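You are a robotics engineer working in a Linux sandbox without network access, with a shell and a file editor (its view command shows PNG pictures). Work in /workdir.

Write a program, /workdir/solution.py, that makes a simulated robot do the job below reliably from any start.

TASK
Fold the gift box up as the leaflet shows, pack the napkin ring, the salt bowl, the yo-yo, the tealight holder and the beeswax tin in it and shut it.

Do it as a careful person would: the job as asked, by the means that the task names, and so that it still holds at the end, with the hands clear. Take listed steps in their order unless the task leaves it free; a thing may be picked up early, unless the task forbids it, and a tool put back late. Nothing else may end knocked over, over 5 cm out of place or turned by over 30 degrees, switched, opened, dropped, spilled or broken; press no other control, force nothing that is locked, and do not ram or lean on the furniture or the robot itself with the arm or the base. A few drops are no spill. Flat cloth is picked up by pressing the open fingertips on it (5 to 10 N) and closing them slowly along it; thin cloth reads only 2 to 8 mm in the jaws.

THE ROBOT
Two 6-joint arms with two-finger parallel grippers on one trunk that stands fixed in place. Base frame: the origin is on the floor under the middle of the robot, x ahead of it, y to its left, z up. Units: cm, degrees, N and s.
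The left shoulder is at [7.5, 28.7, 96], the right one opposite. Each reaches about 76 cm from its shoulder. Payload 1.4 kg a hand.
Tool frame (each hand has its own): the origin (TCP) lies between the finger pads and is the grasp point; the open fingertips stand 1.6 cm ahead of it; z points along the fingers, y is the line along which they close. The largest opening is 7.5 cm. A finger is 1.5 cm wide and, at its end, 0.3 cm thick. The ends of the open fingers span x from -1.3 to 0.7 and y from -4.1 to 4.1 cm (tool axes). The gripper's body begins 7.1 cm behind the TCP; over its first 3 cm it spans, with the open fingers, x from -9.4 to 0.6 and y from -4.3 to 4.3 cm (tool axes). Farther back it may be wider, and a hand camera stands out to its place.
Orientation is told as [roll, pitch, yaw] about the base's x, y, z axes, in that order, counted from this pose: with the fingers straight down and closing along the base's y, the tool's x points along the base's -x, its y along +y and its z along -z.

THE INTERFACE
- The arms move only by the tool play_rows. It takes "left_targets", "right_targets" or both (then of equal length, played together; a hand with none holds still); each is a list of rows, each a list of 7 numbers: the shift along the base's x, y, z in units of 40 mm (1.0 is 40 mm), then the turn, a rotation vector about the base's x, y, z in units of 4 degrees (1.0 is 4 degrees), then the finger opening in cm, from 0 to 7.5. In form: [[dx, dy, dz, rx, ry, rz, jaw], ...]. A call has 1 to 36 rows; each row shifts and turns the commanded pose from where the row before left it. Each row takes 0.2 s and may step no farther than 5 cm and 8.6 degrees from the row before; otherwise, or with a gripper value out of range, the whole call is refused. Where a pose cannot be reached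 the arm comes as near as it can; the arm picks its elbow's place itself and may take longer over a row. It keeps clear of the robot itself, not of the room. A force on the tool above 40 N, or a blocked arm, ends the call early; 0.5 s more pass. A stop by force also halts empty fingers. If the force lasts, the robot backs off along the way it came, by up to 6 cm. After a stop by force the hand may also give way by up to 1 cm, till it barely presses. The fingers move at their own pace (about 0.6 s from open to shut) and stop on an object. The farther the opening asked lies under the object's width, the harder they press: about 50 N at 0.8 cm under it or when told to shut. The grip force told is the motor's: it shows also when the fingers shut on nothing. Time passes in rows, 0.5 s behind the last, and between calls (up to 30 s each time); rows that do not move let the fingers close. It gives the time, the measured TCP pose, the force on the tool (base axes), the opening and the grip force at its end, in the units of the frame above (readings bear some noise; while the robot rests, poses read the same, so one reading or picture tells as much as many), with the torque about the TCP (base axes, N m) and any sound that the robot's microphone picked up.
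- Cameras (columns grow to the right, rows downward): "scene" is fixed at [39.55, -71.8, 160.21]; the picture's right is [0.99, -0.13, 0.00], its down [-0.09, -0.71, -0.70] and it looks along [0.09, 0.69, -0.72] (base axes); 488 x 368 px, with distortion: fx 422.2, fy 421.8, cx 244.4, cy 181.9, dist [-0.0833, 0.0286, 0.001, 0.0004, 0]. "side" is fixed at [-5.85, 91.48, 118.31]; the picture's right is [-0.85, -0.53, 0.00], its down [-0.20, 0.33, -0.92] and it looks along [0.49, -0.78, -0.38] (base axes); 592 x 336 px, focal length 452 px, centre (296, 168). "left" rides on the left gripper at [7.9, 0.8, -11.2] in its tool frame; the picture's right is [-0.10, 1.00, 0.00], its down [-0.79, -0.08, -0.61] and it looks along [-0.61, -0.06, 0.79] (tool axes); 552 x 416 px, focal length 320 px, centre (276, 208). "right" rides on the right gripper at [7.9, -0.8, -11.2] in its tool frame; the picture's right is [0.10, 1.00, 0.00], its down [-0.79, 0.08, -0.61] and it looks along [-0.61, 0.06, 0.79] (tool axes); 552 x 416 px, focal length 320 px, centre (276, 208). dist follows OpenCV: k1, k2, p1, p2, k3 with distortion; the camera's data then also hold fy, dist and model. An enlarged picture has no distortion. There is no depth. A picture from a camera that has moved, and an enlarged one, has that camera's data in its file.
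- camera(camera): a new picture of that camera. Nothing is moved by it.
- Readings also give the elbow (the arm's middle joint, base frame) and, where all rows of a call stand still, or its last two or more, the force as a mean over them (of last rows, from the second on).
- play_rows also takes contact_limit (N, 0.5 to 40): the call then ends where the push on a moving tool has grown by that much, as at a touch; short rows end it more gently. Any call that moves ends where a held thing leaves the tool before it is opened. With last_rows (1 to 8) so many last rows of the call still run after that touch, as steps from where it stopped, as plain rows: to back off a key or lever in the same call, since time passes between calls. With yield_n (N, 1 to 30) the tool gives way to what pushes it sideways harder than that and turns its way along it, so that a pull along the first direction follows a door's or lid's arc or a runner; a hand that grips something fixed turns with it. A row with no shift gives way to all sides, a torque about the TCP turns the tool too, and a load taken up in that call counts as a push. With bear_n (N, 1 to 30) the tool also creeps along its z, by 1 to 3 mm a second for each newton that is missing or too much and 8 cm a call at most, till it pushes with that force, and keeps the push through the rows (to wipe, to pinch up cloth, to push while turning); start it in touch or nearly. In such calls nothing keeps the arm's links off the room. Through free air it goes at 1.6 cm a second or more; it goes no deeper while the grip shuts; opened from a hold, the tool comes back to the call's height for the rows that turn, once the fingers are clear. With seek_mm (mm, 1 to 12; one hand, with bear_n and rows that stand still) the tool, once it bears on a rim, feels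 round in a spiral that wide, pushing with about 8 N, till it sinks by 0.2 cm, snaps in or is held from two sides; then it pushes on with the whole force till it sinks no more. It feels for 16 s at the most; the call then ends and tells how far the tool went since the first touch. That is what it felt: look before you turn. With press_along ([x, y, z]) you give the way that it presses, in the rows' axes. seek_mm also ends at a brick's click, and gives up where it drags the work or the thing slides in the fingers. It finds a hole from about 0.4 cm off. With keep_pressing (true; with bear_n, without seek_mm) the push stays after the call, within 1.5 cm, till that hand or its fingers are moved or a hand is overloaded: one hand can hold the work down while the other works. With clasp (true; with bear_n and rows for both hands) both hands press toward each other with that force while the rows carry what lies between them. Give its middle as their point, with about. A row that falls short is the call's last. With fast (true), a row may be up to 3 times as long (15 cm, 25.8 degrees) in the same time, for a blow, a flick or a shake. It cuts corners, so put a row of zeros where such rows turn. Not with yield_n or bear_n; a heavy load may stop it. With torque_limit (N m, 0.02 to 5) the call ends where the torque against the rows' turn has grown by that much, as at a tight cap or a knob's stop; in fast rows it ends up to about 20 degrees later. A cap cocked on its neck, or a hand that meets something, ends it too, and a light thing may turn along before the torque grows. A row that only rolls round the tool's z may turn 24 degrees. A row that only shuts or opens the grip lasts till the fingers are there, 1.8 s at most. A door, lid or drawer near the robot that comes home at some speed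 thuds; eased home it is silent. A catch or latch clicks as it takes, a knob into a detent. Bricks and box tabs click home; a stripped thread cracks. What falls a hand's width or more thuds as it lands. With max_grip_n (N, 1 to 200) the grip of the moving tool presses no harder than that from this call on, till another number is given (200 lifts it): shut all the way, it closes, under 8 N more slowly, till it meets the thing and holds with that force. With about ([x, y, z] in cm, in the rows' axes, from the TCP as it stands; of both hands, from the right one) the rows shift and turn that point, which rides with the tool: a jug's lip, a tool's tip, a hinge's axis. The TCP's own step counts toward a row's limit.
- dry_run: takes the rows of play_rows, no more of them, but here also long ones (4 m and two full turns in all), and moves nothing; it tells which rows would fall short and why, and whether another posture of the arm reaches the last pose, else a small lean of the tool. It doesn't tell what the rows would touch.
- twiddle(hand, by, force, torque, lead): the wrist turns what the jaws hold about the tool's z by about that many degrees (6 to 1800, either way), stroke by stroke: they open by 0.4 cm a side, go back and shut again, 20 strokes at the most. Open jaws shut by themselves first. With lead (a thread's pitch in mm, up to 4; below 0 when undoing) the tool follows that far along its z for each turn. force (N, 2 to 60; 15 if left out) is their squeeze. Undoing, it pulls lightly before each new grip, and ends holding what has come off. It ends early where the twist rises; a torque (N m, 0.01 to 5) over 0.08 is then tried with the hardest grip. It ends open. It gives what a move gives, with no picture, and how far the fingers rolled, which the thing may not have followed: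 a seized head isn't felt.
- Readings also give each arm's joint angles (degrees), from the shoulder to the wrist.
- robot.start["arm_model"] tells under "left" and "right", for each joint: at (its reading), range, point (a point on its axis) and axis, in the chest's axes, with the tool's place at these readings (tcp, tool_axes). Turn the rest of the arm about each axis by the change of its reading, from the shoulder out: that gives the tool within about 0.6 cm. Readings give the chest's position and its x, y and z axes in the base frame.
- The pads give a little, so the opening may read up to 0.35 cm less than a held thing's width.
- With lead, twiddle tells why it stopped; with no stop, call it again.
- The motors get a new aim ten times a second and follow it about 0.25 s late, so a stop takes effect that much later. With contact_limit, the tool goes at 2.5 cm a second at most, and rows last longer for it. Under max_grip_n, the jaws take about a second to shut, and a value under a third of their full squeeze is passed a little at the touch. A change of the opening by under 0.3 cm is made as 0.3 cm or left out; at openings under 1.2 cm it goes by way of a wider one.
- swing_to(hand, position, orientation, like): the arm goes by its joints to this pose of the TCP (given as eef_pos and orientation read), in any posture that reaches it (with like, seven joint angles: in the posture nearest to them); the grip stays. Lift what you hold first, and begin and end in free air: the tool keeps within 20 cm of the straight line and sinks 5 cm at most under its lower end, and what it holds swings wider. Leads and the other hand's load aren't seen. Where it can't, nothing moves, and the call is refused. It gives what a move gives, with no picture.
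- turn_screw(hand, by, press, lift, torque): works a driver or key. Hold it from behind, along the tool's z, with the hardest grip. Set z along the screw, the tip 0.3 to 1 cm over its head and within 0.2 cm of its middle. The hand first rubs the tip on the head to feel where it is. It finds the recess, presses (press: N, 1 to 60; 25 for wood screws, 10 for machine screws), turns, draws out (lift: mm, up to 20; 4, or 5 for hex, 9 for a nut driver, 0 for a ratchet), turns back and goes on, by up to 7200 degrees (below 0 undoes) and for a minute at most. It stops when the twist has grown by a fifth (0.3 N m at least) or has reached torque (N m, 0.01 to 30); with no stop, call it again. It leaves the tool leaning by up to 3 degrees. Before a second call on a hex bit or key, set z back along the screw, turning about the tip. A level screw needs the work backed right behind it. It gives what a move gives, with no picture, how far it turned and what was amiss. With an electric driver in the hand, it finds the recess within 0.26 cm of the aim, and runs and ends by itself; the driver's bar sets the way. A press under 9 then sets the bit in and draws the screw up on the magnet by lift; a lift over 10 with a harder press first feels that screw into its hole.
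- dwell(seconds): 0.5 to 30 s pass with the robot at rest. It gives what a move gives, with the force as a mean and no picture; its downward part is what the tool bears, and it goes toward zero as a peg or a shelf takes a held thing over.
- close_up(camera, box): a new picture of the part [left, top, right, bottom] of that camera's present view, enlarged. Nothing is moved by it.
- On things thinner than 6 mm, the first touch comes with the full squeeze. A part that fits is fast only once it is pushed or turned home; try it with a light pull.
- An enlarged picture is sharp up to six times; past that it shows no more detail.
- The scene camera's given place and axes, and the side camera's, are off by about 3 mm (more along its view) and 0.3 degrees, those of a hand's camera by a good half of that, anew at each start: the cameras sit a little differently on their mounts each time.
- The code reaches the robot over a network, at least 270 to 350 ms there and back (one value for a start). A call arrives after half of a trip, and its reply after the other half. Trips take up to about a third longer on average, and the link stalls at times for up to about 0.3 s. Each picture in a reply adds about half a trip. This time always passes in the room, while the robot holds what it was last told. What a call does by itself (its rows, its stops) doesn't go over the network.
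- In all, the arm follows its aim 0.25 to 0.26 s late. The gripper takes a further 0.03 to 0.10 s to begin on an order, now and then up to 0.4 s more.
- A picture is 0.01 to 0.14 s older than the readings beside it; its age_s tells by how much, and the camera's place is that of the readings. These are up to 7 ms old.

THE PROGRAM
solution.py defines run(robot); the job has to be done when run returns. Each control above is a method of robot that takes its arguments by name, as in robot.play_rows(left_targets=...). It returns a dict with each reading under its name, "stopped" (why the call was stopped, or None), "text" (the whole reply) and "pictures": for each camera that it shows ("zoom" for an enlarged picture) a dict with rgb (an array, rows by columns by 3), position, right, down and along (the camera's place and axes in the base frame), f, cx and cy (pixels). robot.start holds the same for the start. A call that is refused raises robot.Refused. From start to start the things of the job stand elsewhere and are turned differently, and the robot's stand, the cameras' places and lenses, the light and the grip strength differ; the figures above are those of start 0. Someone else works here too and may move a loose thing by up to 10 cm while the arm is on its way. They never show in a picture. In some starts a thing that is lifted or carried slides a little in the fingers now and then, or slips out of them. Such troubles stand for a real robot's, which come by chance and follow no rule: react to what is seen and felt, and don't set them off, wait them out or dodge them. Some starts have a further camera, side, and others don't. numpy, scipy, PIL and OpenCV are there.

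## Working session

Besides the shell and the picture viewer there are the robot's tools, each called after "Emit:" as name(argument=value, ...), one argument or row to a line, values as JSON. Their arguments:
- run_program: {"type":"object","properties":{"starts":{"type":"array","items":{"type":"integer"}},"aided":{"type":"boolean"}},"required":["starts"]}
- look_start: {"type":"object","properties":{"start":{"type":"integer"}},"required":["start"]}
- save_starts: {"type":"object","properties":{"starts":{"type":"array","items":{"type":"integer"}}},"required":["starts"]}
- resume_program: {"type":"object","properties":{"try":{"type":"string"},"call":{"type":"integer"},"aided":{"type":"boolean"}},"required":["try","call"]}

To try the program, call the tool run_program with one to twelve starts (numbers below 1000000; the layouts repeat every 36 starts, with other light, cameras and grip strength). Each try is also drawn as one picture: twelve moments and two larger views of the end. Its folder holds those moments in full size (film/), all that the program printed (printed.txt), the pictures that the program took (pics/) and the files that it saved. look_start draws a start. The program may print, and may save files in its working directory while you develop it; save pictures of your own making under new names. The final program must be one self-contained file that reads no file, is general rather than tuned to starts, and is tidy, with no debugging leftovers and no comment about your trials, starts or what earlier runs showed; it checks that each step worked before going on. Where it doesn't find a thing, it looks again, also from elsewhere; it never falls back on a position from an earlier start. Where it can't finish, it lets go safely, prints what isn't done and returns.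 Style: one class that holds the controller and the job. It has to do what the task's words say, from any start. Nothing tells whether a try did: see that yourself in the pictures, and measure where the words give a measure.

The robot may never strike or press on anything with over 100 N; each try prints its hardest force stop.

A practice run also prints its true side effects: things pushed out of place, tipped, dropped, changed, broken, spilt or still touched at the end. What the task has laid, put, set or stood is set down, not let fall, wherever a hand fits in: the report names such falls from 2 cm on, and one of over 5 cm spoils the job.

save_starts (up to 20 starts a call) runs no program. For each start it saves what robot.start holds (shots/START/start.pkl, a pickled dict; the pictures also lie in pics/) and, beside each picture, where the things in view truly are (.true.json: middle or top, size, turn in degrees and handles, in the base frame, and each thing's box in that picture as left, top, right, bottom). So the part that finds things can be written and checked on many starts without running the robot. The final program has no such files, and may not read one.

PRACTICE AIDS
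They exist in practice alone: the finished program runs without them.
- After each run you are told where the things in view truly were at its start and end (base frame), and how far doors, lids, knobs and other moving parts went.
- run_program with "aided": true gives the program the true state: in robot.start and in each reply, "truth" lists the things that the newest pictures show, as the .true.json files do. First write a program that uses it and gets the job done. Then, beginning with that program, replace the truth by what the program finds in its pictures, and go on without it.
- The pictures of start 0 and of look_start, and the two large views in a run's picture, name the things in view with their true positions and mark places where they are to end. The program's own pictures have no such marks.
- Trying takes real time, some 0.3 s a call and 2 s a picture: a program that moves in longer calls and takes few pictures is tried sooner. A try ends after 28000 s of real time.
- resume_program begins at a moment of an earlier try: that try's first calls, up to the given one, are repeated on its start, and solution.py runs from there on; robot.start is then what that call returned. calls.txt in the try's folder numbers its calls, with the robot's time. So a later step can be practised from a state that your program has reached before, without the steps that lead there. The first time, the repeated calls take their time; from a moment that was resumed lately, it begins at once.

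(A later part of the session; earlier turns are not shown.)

```bash
cd /workdir && cat src/4_seeing.py src/5_gifts.py src/6_tray.py
```

```text
    # -------------------------------------------------------------------------------- seeing

    def own_fingers(self, view, hand, width):
        """The pixels of a hand's camera that its own gripper hides."""
        solids = [[(x, y, -7) for x in (1.2, -10) for y in (-6, 6)] + [(-10, y, -16) for y in (-6, 6)]]
        for g in (1, -1):
            solids.append([(x, g * (width / 2 + y), z)
                           for z, back, thick in ((1.6, -0.7, 0.3), (-3, -4.5, 1.9), (-7, -9.4, 2.6))
                           for x in (0.6, back) for y in (0, thick)])
        return grown(draw(view, [apply(inv(MOUNT[hand]), solid) for solid in solids]), 11)

    def make_view(self, camera, picture):
        rgb, f = picture['rgb'], picture['f']
        centre = np.array((picture['cx'], picture['cy'])) - 0.5
        if 'dist' in picture:
            lens, plain = (np.array([(f, 0, centre[0]), (0, fy, centre[1]), (0, 0, 1)])
                           for fy in (picture.get('fy', f), f))
            rgb = cv2.undistort(rgb, lens, np.array(picture['dist'], float), None, plain)
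        view = dict(camera=camera, rgb=cv2.GaussianBlur(rgb.astype(np.float32), (0, 0), 0.7), f=f,
                    centre=centre, pose=pose(axes(picture['along'], picture['down']), picture['position']))
        hidden = np.zeros(rgb.shape[:2], np.uint8)
        if camera in HANDS:
            view['angles'] = self.angles(camera)
            view['pose'] = true_camera(camera, view['angles'], self.error[camera])
            hidden[self.own_fingers(view, camera, self.opening(camera))] = 1
        for hand in set(HANDS) - {camera}:
            ends = capsules(hand, joints(hand, self.place_of(hand))[0], self.opening(hand))
            beads = apply(inv(view['pose']), np.linspace(*ends, 12)).reshape(-1, 3)
            for bead, radius in zip(beads, np.tile(RADIUS + 1.8, 12)):
                if bead[2] > 0.3 * norm(bead):
                    cv2.circle(hidden, pixels(view, bead).astype(int), int(f * radius / bead[2]), 1, -1)
        view['clear'] = (hidden == 0).astype(np.float32)
        colours = self.colours.get(camera) or table_and_card(view)
        if colours:
            view['table'], view['tan'] = colours
            warmth = np.array((1, 0, -view['table'][0] / view['table'][2]), np.float32)
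            view['card'] = np.clip(2.5 * (view['rgb'] @ warmth) / (view['tan'] @ warmth) - 0.4, 0, 1)
        return view

    def shot(self, camera):
        return self.make_view(camera, self.robot.camera(camera=camera)['pictures'][camera])

    def viewpoints(self, hand, points, toward, distance, scatter=0.25):
        """Free postures that show the points from about this way and distance, and their merits."""
        random = np.random.default_rng(1)
        count, middle = 5000, points.mean(0)
        way = unit(unit(toward) + random.normal(size=(count, 3)) * scatter)
        away = distance * random.uniform(0.75, 1.3, (count, 1))
        cameras = pose(axes(way, random.normal(size=(count, 3))) @ rx(random.uniform(-22, -8, count))
                       @ ry(random.uniform(-15, 15, count)), middle - way * away)
        q, margin = joints(hand, cameras @ inv(MOUNT[hand]))
        kept = np.flatnonzero((margin > 9) & (abs(q[:, 4] - 90) < 60))[:250]
        if len(kept):
            gaps = self.clearance(hand, q[kept], self.aim[hand]['width'], self.obstacles())
            kept = kept[(gaps > (3, 7, 3, 4)).all(1)]
        if not len(kept):
            if scatter > 0.9:
                raise RuntimeError(f'the {hand} hand finds no place to look from')
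            return self.viewpoints(hand, points, toward, distance * 1.15, scatter + 0.2)
        picture = self.robot.start['pictures'][hand]
        lens = dict(rgb=picture['rgb'], f=picture['f'], centre=(picture['cx'], picture['cy']))
        clear = (~self.own_fingers(lens, hand, self.aim[hand]['width'])).astype(np.float32)
        clear[:12] = clear[:, :12] = clear[:, -12:] = 0
        shown = sample(clear, pixels(lens, apply(inv(cameras[kept])[:, None], points))) > 0.9
        other = OTHER[hand]
        a, b = capsules(other, self.angles(other), self.opening(other))
        eyes = cameras[kept, None, None, :3, 3]
        shown &= (segment_gap(eyes, points[:, None], a, b) > RADIUS + 1.5).all(-1)
        merit = shown.mean(1) - 0.6 * norm(way[kept] - unit(toward)) ** 2 - 0.2 * away[kept, 0] / distance
        return q[kept], merit

    def view_of(self, hand, points, toward=(0, 0, -1), distance=35):
        """Goes to a good place near by from which to see the points, and takes a picture."""
        q, merit = self.viewpoints(hand, points, toward, distance)
        self.take_posture(hand, q[np.argmax(merit - abs(q - self.angles(hand)).max(1) / 600)])
        return self.shot(hand)

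    def find_blank(self):
        """Finds the flat blank, roughly, in the pictures of all cameras."""
        for attempt in range(2):
            views = [self.shot(camera) for camera in self.robot.start['pictures']]
            views = [view for view in views if 'card' in view]
            box = search_box(views, {}) if views else None
            for view in sorted(views, key=lambda view: view['camera'] in HANDS):
                slack = 3 if view['camera'] in HANDS else 0.1
                seen, _, share, _ = fit_box([view], box, {}, (3, 3, slack, slack, slack, 6))
                if share > 0.6:
                    self.box = on_table(*seen[:2, 3], yaw_of(seen))
                    return
            for hand in HANDS:
                self.take_posture(hand, (15 + 15 * attempt, -5, 75, 78, 90, 0))
        raise RuntimeError("the box's blank is nowhere to be seen")

    def solve_errors(self, sightings, first):
        """Fits both arms' calibration and the blank's place to the sightings; gives the misfit."""
        def split(x):
            return dict(zip(HANDS, USUAL_ERROR + ERROR_SPREAD * x[3:].reshape(2, -1)))

        def blank(x):
            return first @ pose(rz(x[2]), (x[0], x[1], 0))

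        def misfit(x):
            gaps = []
            for hand, error in split(x).items():
                if sightings[hand]:
                    q, seen, weight = map(np.array, zip(*sightings[hand]))
                    off = offset(inv(true_camera(hand, q, error) @ seen) @ blank(x))
                    gaps.append(4 * (weight @ off[..., None]).ravel())
            return np.r_[np.concatenate(gaps), x]

        result = least_squares(misfit, np.zeros(3 + 2 * len(USUAL_ERROR)), method='lm', ftol=1e-3)
        self.error, self.box = split(result.x), blank(result.x)
        for hand in HANDS:
            self.aim[hand]['pose'] = true_tool(hand, self.posture[hand], self.error[hand])
        return norm(result.fun[:-len(result.x)].reshape(-1, 6)) / 4

    def calibrate(self):
        """Learns where the hands truly are, by looking at the blank from many postures."""
        self.find_blank()
        sightings, first = {hand: [] for hand in HANDS}, self.box
        for hand in HANDS:
            self.park(OTHER[hand])
            self.move(hand, Key(width=0, squeeze=0))
            outline = apply(self.box, CORNERS[(CORNERS[:, 1] < 20) & (CORNERS[:, 2] == 0)][::2])
            q, merit = self.viewpoints(hand, outline, (0, 0, -1), 36, 0.45)
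            q = q[np.argsort(-merit)[:max(len(q) * 2 // 3, 12)]]
            chosen = [0]
            while len(chosen) < 11:
                chosen.append(np.argmax(norm((q[:, None] - q[chosen]) * (1, 1, 1, 1, 1, 0.6)).min(1)))
            here = q[0]
            while chosen:
                chosen.sort(key=lambda i: abs(q[i] - here).max())
                here = q[chosen.pop(0)]
                self.take_posture(hand, here)
                view = self.shot(hand)
                if 'card' not in view:
                    continue
                seen, _, share, weight = fit_box([view], self.box, {}, (8, 8, 8, 15, 15, 15))
                if share > 0.6:
                    self.colours[hand] = view['table'], view['tan']
                    sightings[hand].append((view['angles'], inv(view['pose']) @ seen, weight))
                    misfits = self.solve_errors(sightings, first)
            if len(sightings[hand]) < 8 or misfits.max() > 2.5:
                raise RuntimeError(f"the {hand} hand's pictures of the blank don't agree")

    def box_pixels(self, view):
        return grown(draw_box(view, self.box @ panel_poses(self.folds)), 4)

    def scan(self, hand, *spots):
        """Views of the table round each of these spots."""
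        patch = np.array(list(itertools.product(range(-15, 16, 6), range(-15, 16, 6), [TABLE])))
        self.move(hand, Key(width=0, squeeze=0))
        return [self.view_of(hand, patch + (x, y, 0), ((x - 30) / 45, 0, -1), 45) for x, y in spots]

    def find_gifts(self):
        """Looks the table over for the gifts that are not packed yet; gives the views taken."""
        names = [name for name in GIFTS if name not in self.packed]
        views = []
        for hand, spots in (('right', ((32, -28), (56, -28), (58, -3), (32, 0))),
                            ('right', ((42, -14), (26, -14), (42, -42), (68, -14))),
                            ('left', ((30, 22), (50, 8), (45, 45)))):
            self.park(OTHER[hand])
            views += self.scan(hand, *spots)
            groups = []
            for view in views:
                for xy, tint in spot_things(view, self.box_pixels(view)):
                    group = next((g for g in groups if norm(g[0][0] - xy) < 3), None)
                    if group is None:
                        groups.append(group := [])
                    group.append((xy, tint, view))
            misfit = np.array([[norm(np.median([g[1] for g in group], 0) - GIFTS[name]['tint'])
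                                for group in groups] for name in names])
            pairs = linear_sum_assignment(misfit + [0.1 / len(group) for group in groups])
            self.gifts = {}
            for i, j in zip(*pairs):
                if misfit[i, j] < 0.2:
                    xy, _, view = min(groups[j], key=lambda g: norm(g[2]['pose'][:2, 3] - g[0]))
                    self.gifts[names[i]] = fit_gift(view, self.box_pixels(view), names[i], xy)
            if len(self.gifts) == len(names):
                return views
        raise RuntimeError('not found: ' + ', '.join(set(names) - set(self.gifts)))

    def survey(self):
        """Finds the gifts, the bare table, and the leaflet and the wall behind the work."""
        views = self.find_gifts()
        self.park('right')
        views += self.scan('left', (60, 18), (60, 46))
        plans = [from_above(view, not_table(view) * ~self.box_pixels(view)) for view in views]
        seen = sum(shown for _, shown in plans)
        taken = sum(things * shown for things, shown in plans) > 0.6 * seen
        for place in self.gifts.values():
            taken[norm(GRID - place[:2, 3]) < 5.5] = False
        self.bare = (seen > 0) & ~taken
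        behind = ndimage.binary_opening(ndimage.binary_closing(taken, iterations=2), iterations=3)
        behind = behind & (GRID[..., 0] > 42) | (GRID[..., 0] > 90)
        foot = [GRID[np.argmax(behind[:, j]), j] for j in range(0, GRID.shape[1], 4)]
        self.backdrop = np.array([(x + 0.2 * up, y, TABLE + up)
                                  for x, y in foot if -30 < y < 64 for up in range(0, 31, 3)])

    def look(self, hand, free=(), of=('floor', 'left side', 'right side', 'front', 'back'),
             toward=(0, 0, -1), distance=36):
        """Measures the box's place, and the free folds within their ranges, with one hand's camera."""
        for attempt in range(3):
            shown = np.isin(CORNER_PANEL, [INDEX[name] for name in (*of, *free)])
            points = apply(self.box @ panel_poses(self.folds)[CORNER_PANEL], CORNERS)[shown][::2]
            view = self.view_of(hand, points, self.box[:3, :3] @ toward, distance + 7 * attempt)
            if self.measure(view, self.box, free):
                return view
            if self.level() and self.measure(view, search_box([view], self.folds), free):
                return view
        raise RuntimeError("the box doesn't look as it should")

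    def level(self):
        return self.box[2, 2] > cos(3)

    def measure(self, view, box, free):
        gifts = [apply(inv(view['pose']) @ place, turned((3.6, 0), (3.6, 2.4))) for place in self.gifts.values()]
        view = {**view, 'clear': view['clear'] * (draw(view, gifts) == 0)}
        spread = (3, 3, 0.1, 0.2, 0.2, 8) if self.level() else (2, 2, 1.5, 5, 5, 6)
        box, folds, share, _ = fit_box([view], box, self.folds, spread, free)
        if share > 0.55:
            self.box = on_table(*box[:2, 3], yaw_of(box)) if self.level() else box
            self.folds.update(folds)
            self.frame = self.box
        return share > 0.55

    # ----------------------------------------------------------------------- handling the gifts

    def room(self, hand, poses, width, points):
        """How much room the arm has at each of these tool poses; below 0 it doesn't fit."""
        q, margin = joints(hand, poses)
        room = np.minimum(margin, self.motor_angles(hand, poses)[1] - 1) / 5
        fits = np.flatnonzero(room > 0)
        for part in np.array_split(fits, len(fits) // 100 + 1) if len(fits) else []:
            body, table, things, arm = self.clearance(hand, q[part], width, points).T
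            room[part] = np.min([room[part], body - 1, 10 * table - 2, 3 * things, arm - 2], 0)
        return np.minimum(room, 2.5)

    def plan_grasp(self, hand, name, spots):
        """The best way to take a gift to one of the spots: tool axes, grip height and spot; or None."""
        place, gift = self.gifts.pop(name), GIFTS[name]
        points = self.obstacles()
        self.gifts[name] = place
        azimuth, dip, lean = np.array(list(itertools.product(
            range(0, 360, 90 if 'square' in gift else 15), range(40, 116, 5), (0, -12, 12)))).T
        R, height = pointing(azimuth, dip, 180) @ rx(lean), 0.6 + abs(lean) / 20
        grips = pose(R, np.outer(height, (0, 0, 1)) - TIP * R[:, :, 2])
        room = self.room(hand, place @ grips, 7.5, points)
        cost = abs(dip - 78) / 40 + abs(lean) / 10
        best, choice = -np.inf, None
        for i in sorted(np.flatnonzero(room > 0), key=lambda i: cost[i] - room[i])[:150]:
            if room[i] - cost[i] <= best:
                break
            there = np.minimum(self.room(hand, spots @ grips[i], gift['width'] + 0.6, points), room[i])
            wrist = abs(joints(hand, spots @ grips[i])[0] - joints(hand, place @ grips[i])[0])[:, 5]
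            merit = np.where((there > 0) & (wrist < 120), there - cost[i] - wrist / 300, -np.inf)
            if merit.max() > best:
                best, choice = merit.max(), (R[i], height[i], spots[np.argmax(merit)])
        return choice

    def check_gift(self, hand, name):
        """Looks again from close by; tells whether the gift still stands where it was taken to be."""
        view, was = self.shot(hand), self.gifts[name]
        ignored = self.box_pixels(view)
        for xy, tint in spot_things(view, ignored):
            if min(GIFTS, key=lambda other: norm(tint - GIFTS[other]['tint'])) == name:
                moved = inv(was) @ fit_gift(view, ignored, name, xy)
                turn = (yaw_of(moved) + 45) % 90 - 45 if 'square' in GIFTS[name] else 0
                self.gifts[name] = was @ pose(rz(turn), moved[:3, 3])
                return norm(moved[:3, 3]) < 1.2 and abs(turn) < 10
        self.find_gifts()
        return False

    def holds(self, hand, name):
        return abs(self.opening(hand) + 0.1 - GIFTS[name]['width']) < 0.55

    def transfer(self, hand, name, R, height, spot, lift):
        """Takes a gift to the spot, passing this high over its last stretch; tells whether it did."""
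        width = GIFTS[name]['width']
        self.frame = self.gifts[name]
        self.move(hand, Key(width=7.5, squeeze=0, tip=(0, 0)))
        self.travel(hand, Key(R=R, at=(0, 0, 4) - 5 * R[:, 2]))
        if not self.check_gift(hand, name):
            return False
        self.frame = place = self.gifts[name]
        self.move(hand, Key(R=R, at=(0, 0, 3.6)), Key(at=(0, 0, height), speed=0.6))
        self.move(hand, Key(width=width, squeeze=1.3, rows=3), hold=3, max_grip_n=25)
        if self.holds(hand, name):
            goal = inv(place) @ spot
            self.move(hand, Key(by=(0, 0, 3.4), speed=1.2))
            self.move(hand, *self.carrying(hand, goal @ pose(R, (0, 0, height + 3.4)), lift - 3.4))
        if self.holds(hand, name):
            self.frame = spot
            self.move(hand, Key(at=(0, 0, height + 1.2), speed=1), Key(at=(0, 0, height), speed=0.3))
        arrived = self.holds(hand, name)
        self.move(hand, Key(width=max(width, self.opening(hand)) + 0.7, squeeze=0, rows=3),
                  Key(rows=2), Key(by=(0, 0, 3), speed=1), Key(by=(0, 0, 4)))
        if arrived:
            self.gifts[name] = spot
        return arrived

    def carrying(self, hand, goal, rise):
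        """Keys that swing the tip round the shoulder to the goal, rising before they reach the box."""
        here, there = self.aim[hand]['pose'] @ pose(p=(0, 0, TIP)), self.frame @ goal
        (x0, y0, z0), (x1, y1, z1) = here[:3, 3] - SHOULDER[hand], there[:3, 3] - SHOULDER[hand]
        sweep = atan2(y1, x1) - atan2(y0, x0)
        twist = sweep + (yaw_of(there @ inv(here)) - sweep + 180) % 360 - 180
        keys = []
        for t in np.linspace(0, 1, int(np.hypot(x1 - x0, y1 - y0) / 1.7) + 2)[1:]:
            out = np.hypot(x0, y0) * (1 - t) + np.hypot(x1, y1) * t
            at = SHOULDER[hand] + rz(atan2(y0, x0) + t * sweep) @ (out, 0, z0 + t * (z1 - z0))
            at[2] += rise * np.clip((19 - abs(apply(inv(self.box), at)[:2]).max()) / 4, 0, 1)
            M = inv(self.frame) @ pose(rz(t * twist) @ here[:3, :3], at)
            keys.append(Key(R=M[:3, :3], at=M[:3, 3]))
        return [Key(by=(0, 0, apply(self.frame, keys[0]['at'])[2] - here[2, 3]))] + keys

    def make_room(self, needed):
        """Sets aside the gifts that lie near the needed points of the table, or too far off to pack."""
        needed = cKDTree(needed[:, :2])
        cells = GRID[::2, ::2].reshape(-1, 2)
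        margin = (CELL * ndimage.distance_transform_edt(self.bare))[::2, ::2].ravel()
        nearest = min([self.box[0, 3] - 9] + [place[0, 3] for place in self.gifts.values()])
        cells = cells[(margin > 4) & (needed.query(cells)[0] > 5.5) & (cells[:, 0] > nearest)
                      & (abs(norm(cells - SHOULDER['right'][:2]) - 41) < 15) & (cells[:, 1] < 0)]

        def in_the_way(name):
            xy = self.gifts[name][:2, 3]
            return needed.query(xy)[0] < 4.5 or not 24 < norm(xy - SHOULDER['right'][:2]) < 58

        def choices(name):
            others = np.array([place[:2, 3] for other, place in self.gifts.items() if other != name])
            free = cells[cKDTree(others).query(cells)[0] > 8.3]
            free = free[cKDTree(self.backdrop[:, :2]).query(free)[0] > 7]
            for x, y in sorted(free, key=lambda xy: norm((xy - (48, -14)) * (0.6, 1)))[:40:13]:
                choice = self.plan_grasp('right', name, on_table(x, y, np.arange(0, 360, 15)))
                if choice:
                    yield name, choice

        for _ in range(14):
            names = [name for name in self.gifts if in_the_way(name)]
            name, choice = next(itertools.chain.from_iterable(map(choices, names)), (None, None))
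            if not name:
                return
            self.park('left')
            self.transfer('right', name, *choice, lift=3.4)

    # --------------------------------------------------------------------------- folding the tray

    def bench(self):
        """Where both hands can work on the box, between the robot and the leaflet."""
        beside = self.backdrop[abs(self.backdrop[:, 1] - 17) < 28]
        return on_table(np.clip(beside[:, 0].min() - 17.5, 35, 41), 7.5)

    def bench_for_side(self, g):
        return on_table(min(self.bench()[0, 3], 39), 14) if g > 0 else self.bench()

    def workspace(self):
        """Points on all of the table that the box, and the hand before its front wall, will pass over."""
        stops = [self.box, self.bench_for_side(1), self.bench(), self.box]
        points = [box_points(a @ nudge(t * offset(inv(a) @ b)), {})
                  for a, b in zip(stops, stops[1:]) for t in np.linspace(0, 1, 5)]
        points.append(box_points(on_table(43, -9, 39) @ pose(p=(0, 9.8, 0)), TRAY))
        points.append(apply(self.bench(), list(itertools.product(range(-9, 2), range(-32, -19), [0]))))
        return np.vstack(points)

    def side_hinge(self, g):
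        """The frame on a side's crease, with x toward the box's middle."""
        return self.box @ pose(rz(90 + 90 * g), (9.15 * g, 0, 0))

    def plan_side(self, g, hands=HANDS):
        """The easiest way to fold a side up: (ease, hand, flip, place along the crease, pitch)."""
        self.frame = self.side_hinge(g)

        def merit(hand, flip, along, pitch):
            keys = [Key(R=upright(flip, roll, lean), at=(2.5, along, 0.3), tip=(0, flip), width=width)
                    for roll, lean, width in ((-4, 0, 7.5), (22, 0, 6.5), (0, pitch, 7.5), (50, pitch, 1))]
            return min(self.ease(hand, keys), 5) - 0.04 * abs(pitch) - 0.1 * abs(along)

        return max((merit(*way), *way) for way in itertools.product(
            hands, (1, -1), (0, -3, 3, -6, 6), (0, -12, 12, -24, 24, -35, 35)))

    def slide_box(self, g, goal):
        """Takes the box by a standing side and slides it to the goal."""
        def keys(box, flip, along, roll, pitch):
            return Key(R=box[:3, :3] @ upright(flip, roll, pitch), at=apply(box, (9.3 * g, along, 2)),
                       tip=(0, 0), width=4)

        def merit(hand, flip, along, roll, pitch):
            ease = self.ease(hand, [keys(box, flip, along, roll, pitch) for box in (self.box, goal)])
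            return min(ease, 4) - 0.02 * abs(pitch) - 0.05 * abs(along - 4) - 0.15 * abs(roll)

        self.park('right')
        self.frame = np.eye(4)
        hand, flip, along, roll, pitch = max(itertools.product(
            ['left'], (1, -1), (4, 7, 0, -4, -7), (0, -8, 8), (0, -15, 15, -30, 30)), key=lambda way: merit(*way))
        R, at = upright(flip, roll, pitch), np.array((9.3 * g, along, 2))
        self.frame = self.box
        self.travel(hand, Key(R=R, at=at + (0, 0, 6), tip=(0, 0), width=5, squeeze=0))
        self.move(hand, Key(at=at), Key(width=0, rows=3), hold=3, max_grip_n=30)
        self.frame = self.box = goal
        self.move(hand, Key(R=R, at=at + (0, 0, 0.1), speed=1, turn=2.5), Key(at=at, rows=2),
                  Key(width=3.5, rows=3), Key(by=(0, 0, 7)))
```

```bash
cd /workdir && cat mk2.py dev/harness.py dev/g1.py lg.sh; echo ------; cat dev/lib2.py
```

```text
"""mk2.py EXPERIMENT [RUN CALL]: builds solution.py from src/, the harness and an experiment; 'final' builds the real one."""
import sys,glob,pickle,zlib,base64
src=''.join(open(f).read() for f in sorted(glob.glob('/workdir/src/[1-9]*.py')))
if sys.argv[1]!='final':
    st=''
    if len(sys.argv)>2:
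        f=glob.glob('/workdir/runs/%s*/state_%s.pkl'%(sys.argv[2],sys.argv[3]))[0]; st=base64.b64encode(zlib.compress(pickle.dumps(pickle.load(open(f,'rb'))[0]))).decode(); src+='\nSTATE_FILE=%r\n'%f
    src+='\nSTATE=%r\n'%st+open('/workdir/dev/harness.py').read()+open('/workdir/dev/%s.py'%sys.argv[1]).read()
open('/workdir/solution.py','w').write(src); compile(src,'solution.py','exec')

import pickle, time, traceback, base64, zlib
np.set_printoptions(precision=2, suppress=True, linewidth=250)
LOG = open('log.txt', 'w')
def say(*a): print(*a, file=LOG, flush=True)
TRUE = {'left front ear':'LFE','right front ear':'RFE','left back ear':'LBE','right back ear':'RBE','left side':'LS','right side':'RS','front wall':'FW','wall top':'WT','inner wall':'IW','back wall':'BW','lid':'LID','left lid wing':'LW','right lid wing':'RW','lid flap':'FL'}
MINE = {**TRUE, 'front':'FW','top':'WT','inner':'IW','back':'BW','left wing':'LW','right wing':'RW','flap':'FL'}
def boxpose(truth):
    d = {t['name']: t for t in truth}; c = np.array(d['gift box']['centre'])
    ref = {'left side':(-9.15,0),'right side':(9.15,0),'front wall':(0,-9.65),'back wall':(0,9.65)}
    A = [(0,0)]; B = [c[:2]]
    for k, v in ref.items():
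        if 'gift box '+k in d: A.append(v); B.append(d['gift box '+k]['pivot'][:2])
    A = np.array(A)@[1,1j]; B = np.array(B)@[1,1j]
    y = np.angle(np.sum((B-B.mean())*np.conj(A-A.mean()))) if len(A) > 2 else np.radians(d['gift box']['yaw']); o = B.mean()-A.mean()*np.exp(1j*y)
    return on_table(o.real, o.imag, np.degrees(y))
class Spy:
    def __init__(s, robot): s.r = robot; s.start = robot.start; s.Refused = robot.Refused; s.n = 0; s.true = {}; s.ang = {}; s.last = robot.start; s.note()
    def note(s):
        s.fresh = set()
        for t in s.last.get('truth') or []:
            s.true[t['name']] = t
            if 'now' in t and t['name'][9:] in TRUE: s.ang[TRUE[t['name'][9:]]] = t['now']; s.fresh.add(TRUE[t['name'][9:]])
    def __getattr__(s, a):
        def call(**k):
            s.n += 1; r = s.last = getattr(s.r, a)(**k); s.note()
            if a == 'swing_to': say('   > resync', k['hand'])
            for l in r.get('text', '').splitlines():
                if not l.startswith(('left_','right_','time_s','chest','truth','left joints','right joints','stops so far')): say('   >', s.n, l[:130])
            return r
        return call
class Dev(GiftBoxJob):
    def __init__(s, robot):
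        super().__init__(Spy(robot))
        if STATE:
            d = pickle.loads(zlib.decompress(base64.b64decode(STATE))); s.robot.n = d.pop('calls'); s.__dict__.update(d)
    def save(s, tag):
        d = {k: v for k, v in s.__dict__.items() if k not in ('robot', 'reply')}
        pickle.dump(({**d, 'calls': s.robot.n}, {k: v for k, v in s.reply.items() if k != 'pictures'}), open(f'state_{s.robot.n}.pkl', 'wb'))
        say('==', tag, 'call', s.robot.n, 't', round(s.reply['time_s']), 'cpu', round(time.process_time()))
    def make_view(s, camera, picture):
        v = super().make_view(camera, picture)
        pickle.dump({**{k: x for k, x in v.items() if k not in ('rgb', 'card')}, 'raw': cv2.imencode('.png', picture['rgb'])[1], 'clear': np.packbits(v['clear'] > 0), 'box': s.box, 'folds': dict(s.folds), 'gifts': dict(s.gifts), 'truth': s.robot.last.get('truth')}, open(f'view_{s.robot.n:03d}.pkl', 'wb'))
        return v
    def solve_errors(s, *a):
        s.mis = super().solve_errors(*a); return s.mis
    def measure(s, view, box, free):
        ok = super().measure(view, box, free)
        say(' look', s.robot.n, view['camera'][0], '%.2f' % SHARE[0], '(%.1f,%.1f,%.0f)' % (*s.box[:2, 3], yaw_of(s.box)), s.boxerr(), ' '.join('%s=%.0f/%.0f' % (MINE[n], s.folds.get(n, 0), s.robot.ang.get(MINE[n], np.nan)) for n in free))
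        return ok
    def boxerr(s):
        try: e = offset(inv(boxpose(s.robot.last['truth']))@s.box); return 'err%.1f,%.1f,%.1f' % (e[0], e[1], e[5])
        except Exception: return ''
    def gifterr(s):
        return ' '.join('%s:%.1f,%.1f' % (n[:4], *(p[:2, 3]-s.robot.true[n]['centre'][:2])) + (',%.0f' % ((yaw_of(p)-s.robot.true[n]['yaw']+45) % 90-45) if n[0] == 't' else '') for n, p in s.gifts.items() if n in s.robot.true)
    def state(s, tag='', *hs, only=None):
        out = []; Fi = inv(s.frame)
        for h in hs:
            M = s.place_of(h); k = s.aim[h]
            out.append(f"{h[0]}{apply(Fi@M, s.tip_point(k['tip'], s.opening(h))).round(1)} dR{(Fi[:3,:3]@to_vector(M[:3,:3]@k['pose'][:3,:3].T)).round().astype(int)} w{s.opening(h)} g{s.reply[h+'_gripper_force']:.0f} F{(Fi[:3,:3]@s.reply[h+'_contact_force']).round().astype(int)}")
        say(tag, s.boxerr(), ' '.join('%s=%.0f' % (k, a) for k, a in sorted(s.robot.ang.items()) if abs(a) > 1.5 and k in s.robot.fresh and (not only or k in only)), *out)
SHARE = [0]
_fit_box = fit_box
def fit_box(*a, **k):
    r = _fit_box(*a, **k); SHARE[0] = r[2]; return r
def run(robot):
    try: experiment(robot)
    except Exception: say(''.join(traceback.format_exc().splitlines(True)[-12:]))
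def experiment(robot):
    s=Dev(robot); s.calibrate(); say(len(s.mis),s.mis.round(1),s.boxerr()); s.save('calibrated')
    s.survey(); say(s.gifterr()); say('foot',s.backdrop[::33,0].round().astype(int)); s.save('surveyed')
    t=s.transfer
    def transfer(h,n,R,height,spot,lift):
        p=s.gifts[n][:2,3].round(); ok=t(h,n,R,height,spot,lift); say(n,p,'->',spot[:2,3].round(),'dip %.0f'%np.degrees(np.arcsin(-R[2,2])),height,ok); return ok
    s.transfer=transfer; s.make_room(s.workspace()); del s.transfer; s.park('right')
    s.look('left',{'left side':(0,100),'right side':(0,100)}); say([np.round(s.plan_side(g)[0],1).item() for g in (-1,1)],[s.plan_side(g)[1:] for g in (-1,1)]); s.save('room')
#!/bin/bash
cd /workdir; d=$(ls -d runs/* | tail -1); echo $d; sed -E 's/ (IW|FW|WT|LS|RS|LBE|RBE|LFE|RFE)=(89|90|91)//g' $d/log.txt | cut -c1-220 | grep -v -e "joint angles" -e elbow -e chest; tail -1 $d/calls.txt
------
def margin(s,h,keys):
    a=s.key[h]; m=99
    for k in keys:
        a=s.resolve(a,k); q,j=ik(h,a['M']); m=min(m,j/4,bodygap(h,q,a['w']),tablegap(h,q,a['w'])*2)
        if m<-2: break
    return m
def park(s,h):
    s.F=np.eye(4); g=SG[h]; s.swing(h,R=Rz(35*g)@frame((0.4,0,-1),x=(-1,0,0)),p=(33,52*g,98),tip=(0,0,1.65))
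HINGE={'LS':(0,(-9.15,0),4.88),'RS':(180,(9.15,0),4.88),'IN':(90,(0,-14.9),4.93),'LW':(0,(-8.7,25),4.09),'RW':(180,(8.7,25),4.09),'FL':(-90,(0,32.9),4.07)}
RR=lambda fl,roll,pitch=0: Ry(roll)@Rx(pitch)@frame(DOWN,y=(fl,0,0))
TIPZ={'left':1.7,'right':1.55}
def fold(s,n,N=18,G=12,G2=10,top=50,goal=78,hands=HANDS):
    a,p,L=HINGE[n]; h=fl=None
    for k in range(8):
        if h and n!='LS': s.pic(h)
        s.find(); H=s.F=s.B@T(Rz(a),(*p,0)); a0=s.ang.get(n,0); d=min(3,7.1-L*cos(a0)); first=a0<8; r0=-4 if first else 0; tr=[]
        if a0>goal: break
        m,h,fl,p1=max((min(6,margin(s,g,[K(R=RR(f,r,pp),p=(dd,0,0.3),tip=(0,f,1.65),w=w) for r,pp,w,dd in ((-4,0 if first else p1,7.5,2.5),(top,p1,1,3))]))-0.03*abs(p1),g,f,p1) for g in ([h] if h else hands) for f in ([fl] if fl else (1,-1)) for p1 in (-35,-25,-15,0,15,25,35))
        if first: p1=0
        go=lambda *k,**kw: s.go(**{h:list(k)},**kw); R=lambda r: RR(fl,r,p1); tip=(-0.6*np.sign(p1)*fl,fl,TIPZ[h])
        def note(r): tr.append('%s:%.0f/%.1f/%d/%.1f'%(r,s.ang.get(n,0),s.w(h),s.last[h+'_gripper_force'],ap(inv(boxpose(s.last['truth'])@T(Rz(a),(*p,0)))@s.true(h),(0,fl*s.w(h)/2,1.7))[0]))
        if k==0: park(s,HANDS[h=='left']); s.F=H; s.swing(h,R=R(0),p=(2,0,9),tip=tip,w=s.jaw[h])
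        go(K(R=R(r0*.7),p=(d,0,1.5+L*sin(a0)),w=7.5,sq=0,tip=tip),K(p=(d,0,1.2)),K(p=(d,0,0.1),v=0.4),K(R=R(r0),p=(d,0,0.3),push=(0,0,-N)),K(w=d+L*cos(a0)-0.3,sq=6,n=2),hold=2,max_grip_n=G if first else G2); note('bit')
        w=s.w(h)
        if first: go(K(w=w,R=R(0)),K(R=R(22),w=w-0.3,deg=5),hold=2); note(22)
        else:
            go(K(R=R(top-8),w=w-1.5,deg=5)); note(top-8)
            if s.w(h)<3.2: go(K(w=1,R=R(top),n=5),hold=10); note(top)
            else: go(K(w=s.w(h),R=R(top)),hold=8); note(top)
        go(K(w=s.w(h),sq=0),K(R=R(0),w=7.5),K(push=(0,0,0)),K(by=(0,0,6))); s.state(f"{n} m{m:.1f} {h[0]}{fl} p{p1} "+' '.join(tr))
    return h,fl
def carry(s,h,fl,x,goal,y=0):
    s.find(); go=lambda *k,**kw: s.go(**{h:list(k)},**kw)
    go(K(R=RR(fl,0),p=(x,y,7),tip=(0,0,1.65),w=4,sq=0),K(p=(x,y,2)),K(w=0),hold=3,max_grip_n=20)
    s.F=T(Rz(goal[2]),(*goal[:2],74)); go(K(R=RR(fl,0),p=(x,y,2.1),v=1.2,deg=3),K(p=(x,y,2),n=2),K(w=3),K(by=(0,0,7))); s.B=s.F; s.state('carried')
def press(s,h,x,y,pitch=25,N=16,w=7):
    g=SG[h]; s.F=s.B; R=RR(g,0,-g*pitch); tip=(0.6,0,TIPZ[h])
    s.swing(h,R=R,p=(x,y,10),tip=tip,w=s.jaw[h],sq=0)
    s.go(**{h:[K(p=(x,y,1.3),w=w),K(p=(x,y,0.1),v=0.4),K(p=(x,y,0.3),push=(0,0,-N))]})
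def release(s,h): s.F=s.B; s.go(**{h:[K(push=(0,0,0)),K(by=(0,0,9))]})
def ear(s,h,sx,sy,wend=1.6):
    g=SG[h]; s.find(); go=lambda *k,**kw: s.go(**{h:list(k)},**kw)
    P=lambda u,v,z=1.6: (sx*(9.15-u),sy*(9.33-v),z); R=RR(g,0,-g*32); tip=(-0.6,-sx*g,TIPZ[h]); r=3.6
    go(K(R=R,tip=tip,p=P(-3.2,-3.4,6.5),w=1.3,sq=0),K(p=P(-3.2,-3.4)),K(p=P(-1,-3.5)))
    for a in (30,60,90): go(K(p=P(r*sin(a-15),-r*cos(a-15))),K(p=P(r*sin(a),-r*cos(a)),w=1.3+a/23)); s.state(' ear%d'%a,h)
    go(K(p=P(3.5,1)),K(p=P(3,2),w=4.2),K(p=P(2.4,2.6),w=3)); s.state(' ear',h)
    go(K(p=P(wend-0.15,2.6),w=wend,n=3),hold=8,max_grip_n=20); s.state(' pinch',h)
    go(K(p=P(4.5,2.2),w=6.5,n=3),K(p=P(4.2,-1.2)),K(p=P(4.2,-1.5,6.5))); s.state(' free')
def gripside(s,h,sx,y,pitch=28,N=12,lean=7):
    g=SG[h]; s.find(); R=RR(g,sx*lean,-g*pitch); tip=(0.6,0,TIPZ[h]); x=sx*9.2
    s.go(**{h:[K(R=R,p=(x+sx*.7,y,7),tip=tip,w=4,sq=0),K(p=(x,y,1.2)),K(w=0,n=3)]},hold=2,max_grip_n=20)
    s.go(**{h:[K(p=(x,y,0.1),v=0.4),K(p=(x,y,0.3),push=(0,0,-N))]})
def letgo(s,h): s.go(**{h:[K(push=(0,0,0)),K(by=(0,0,0.3)),K(w=3,n=2),K(by=(0,0,8))]})
```

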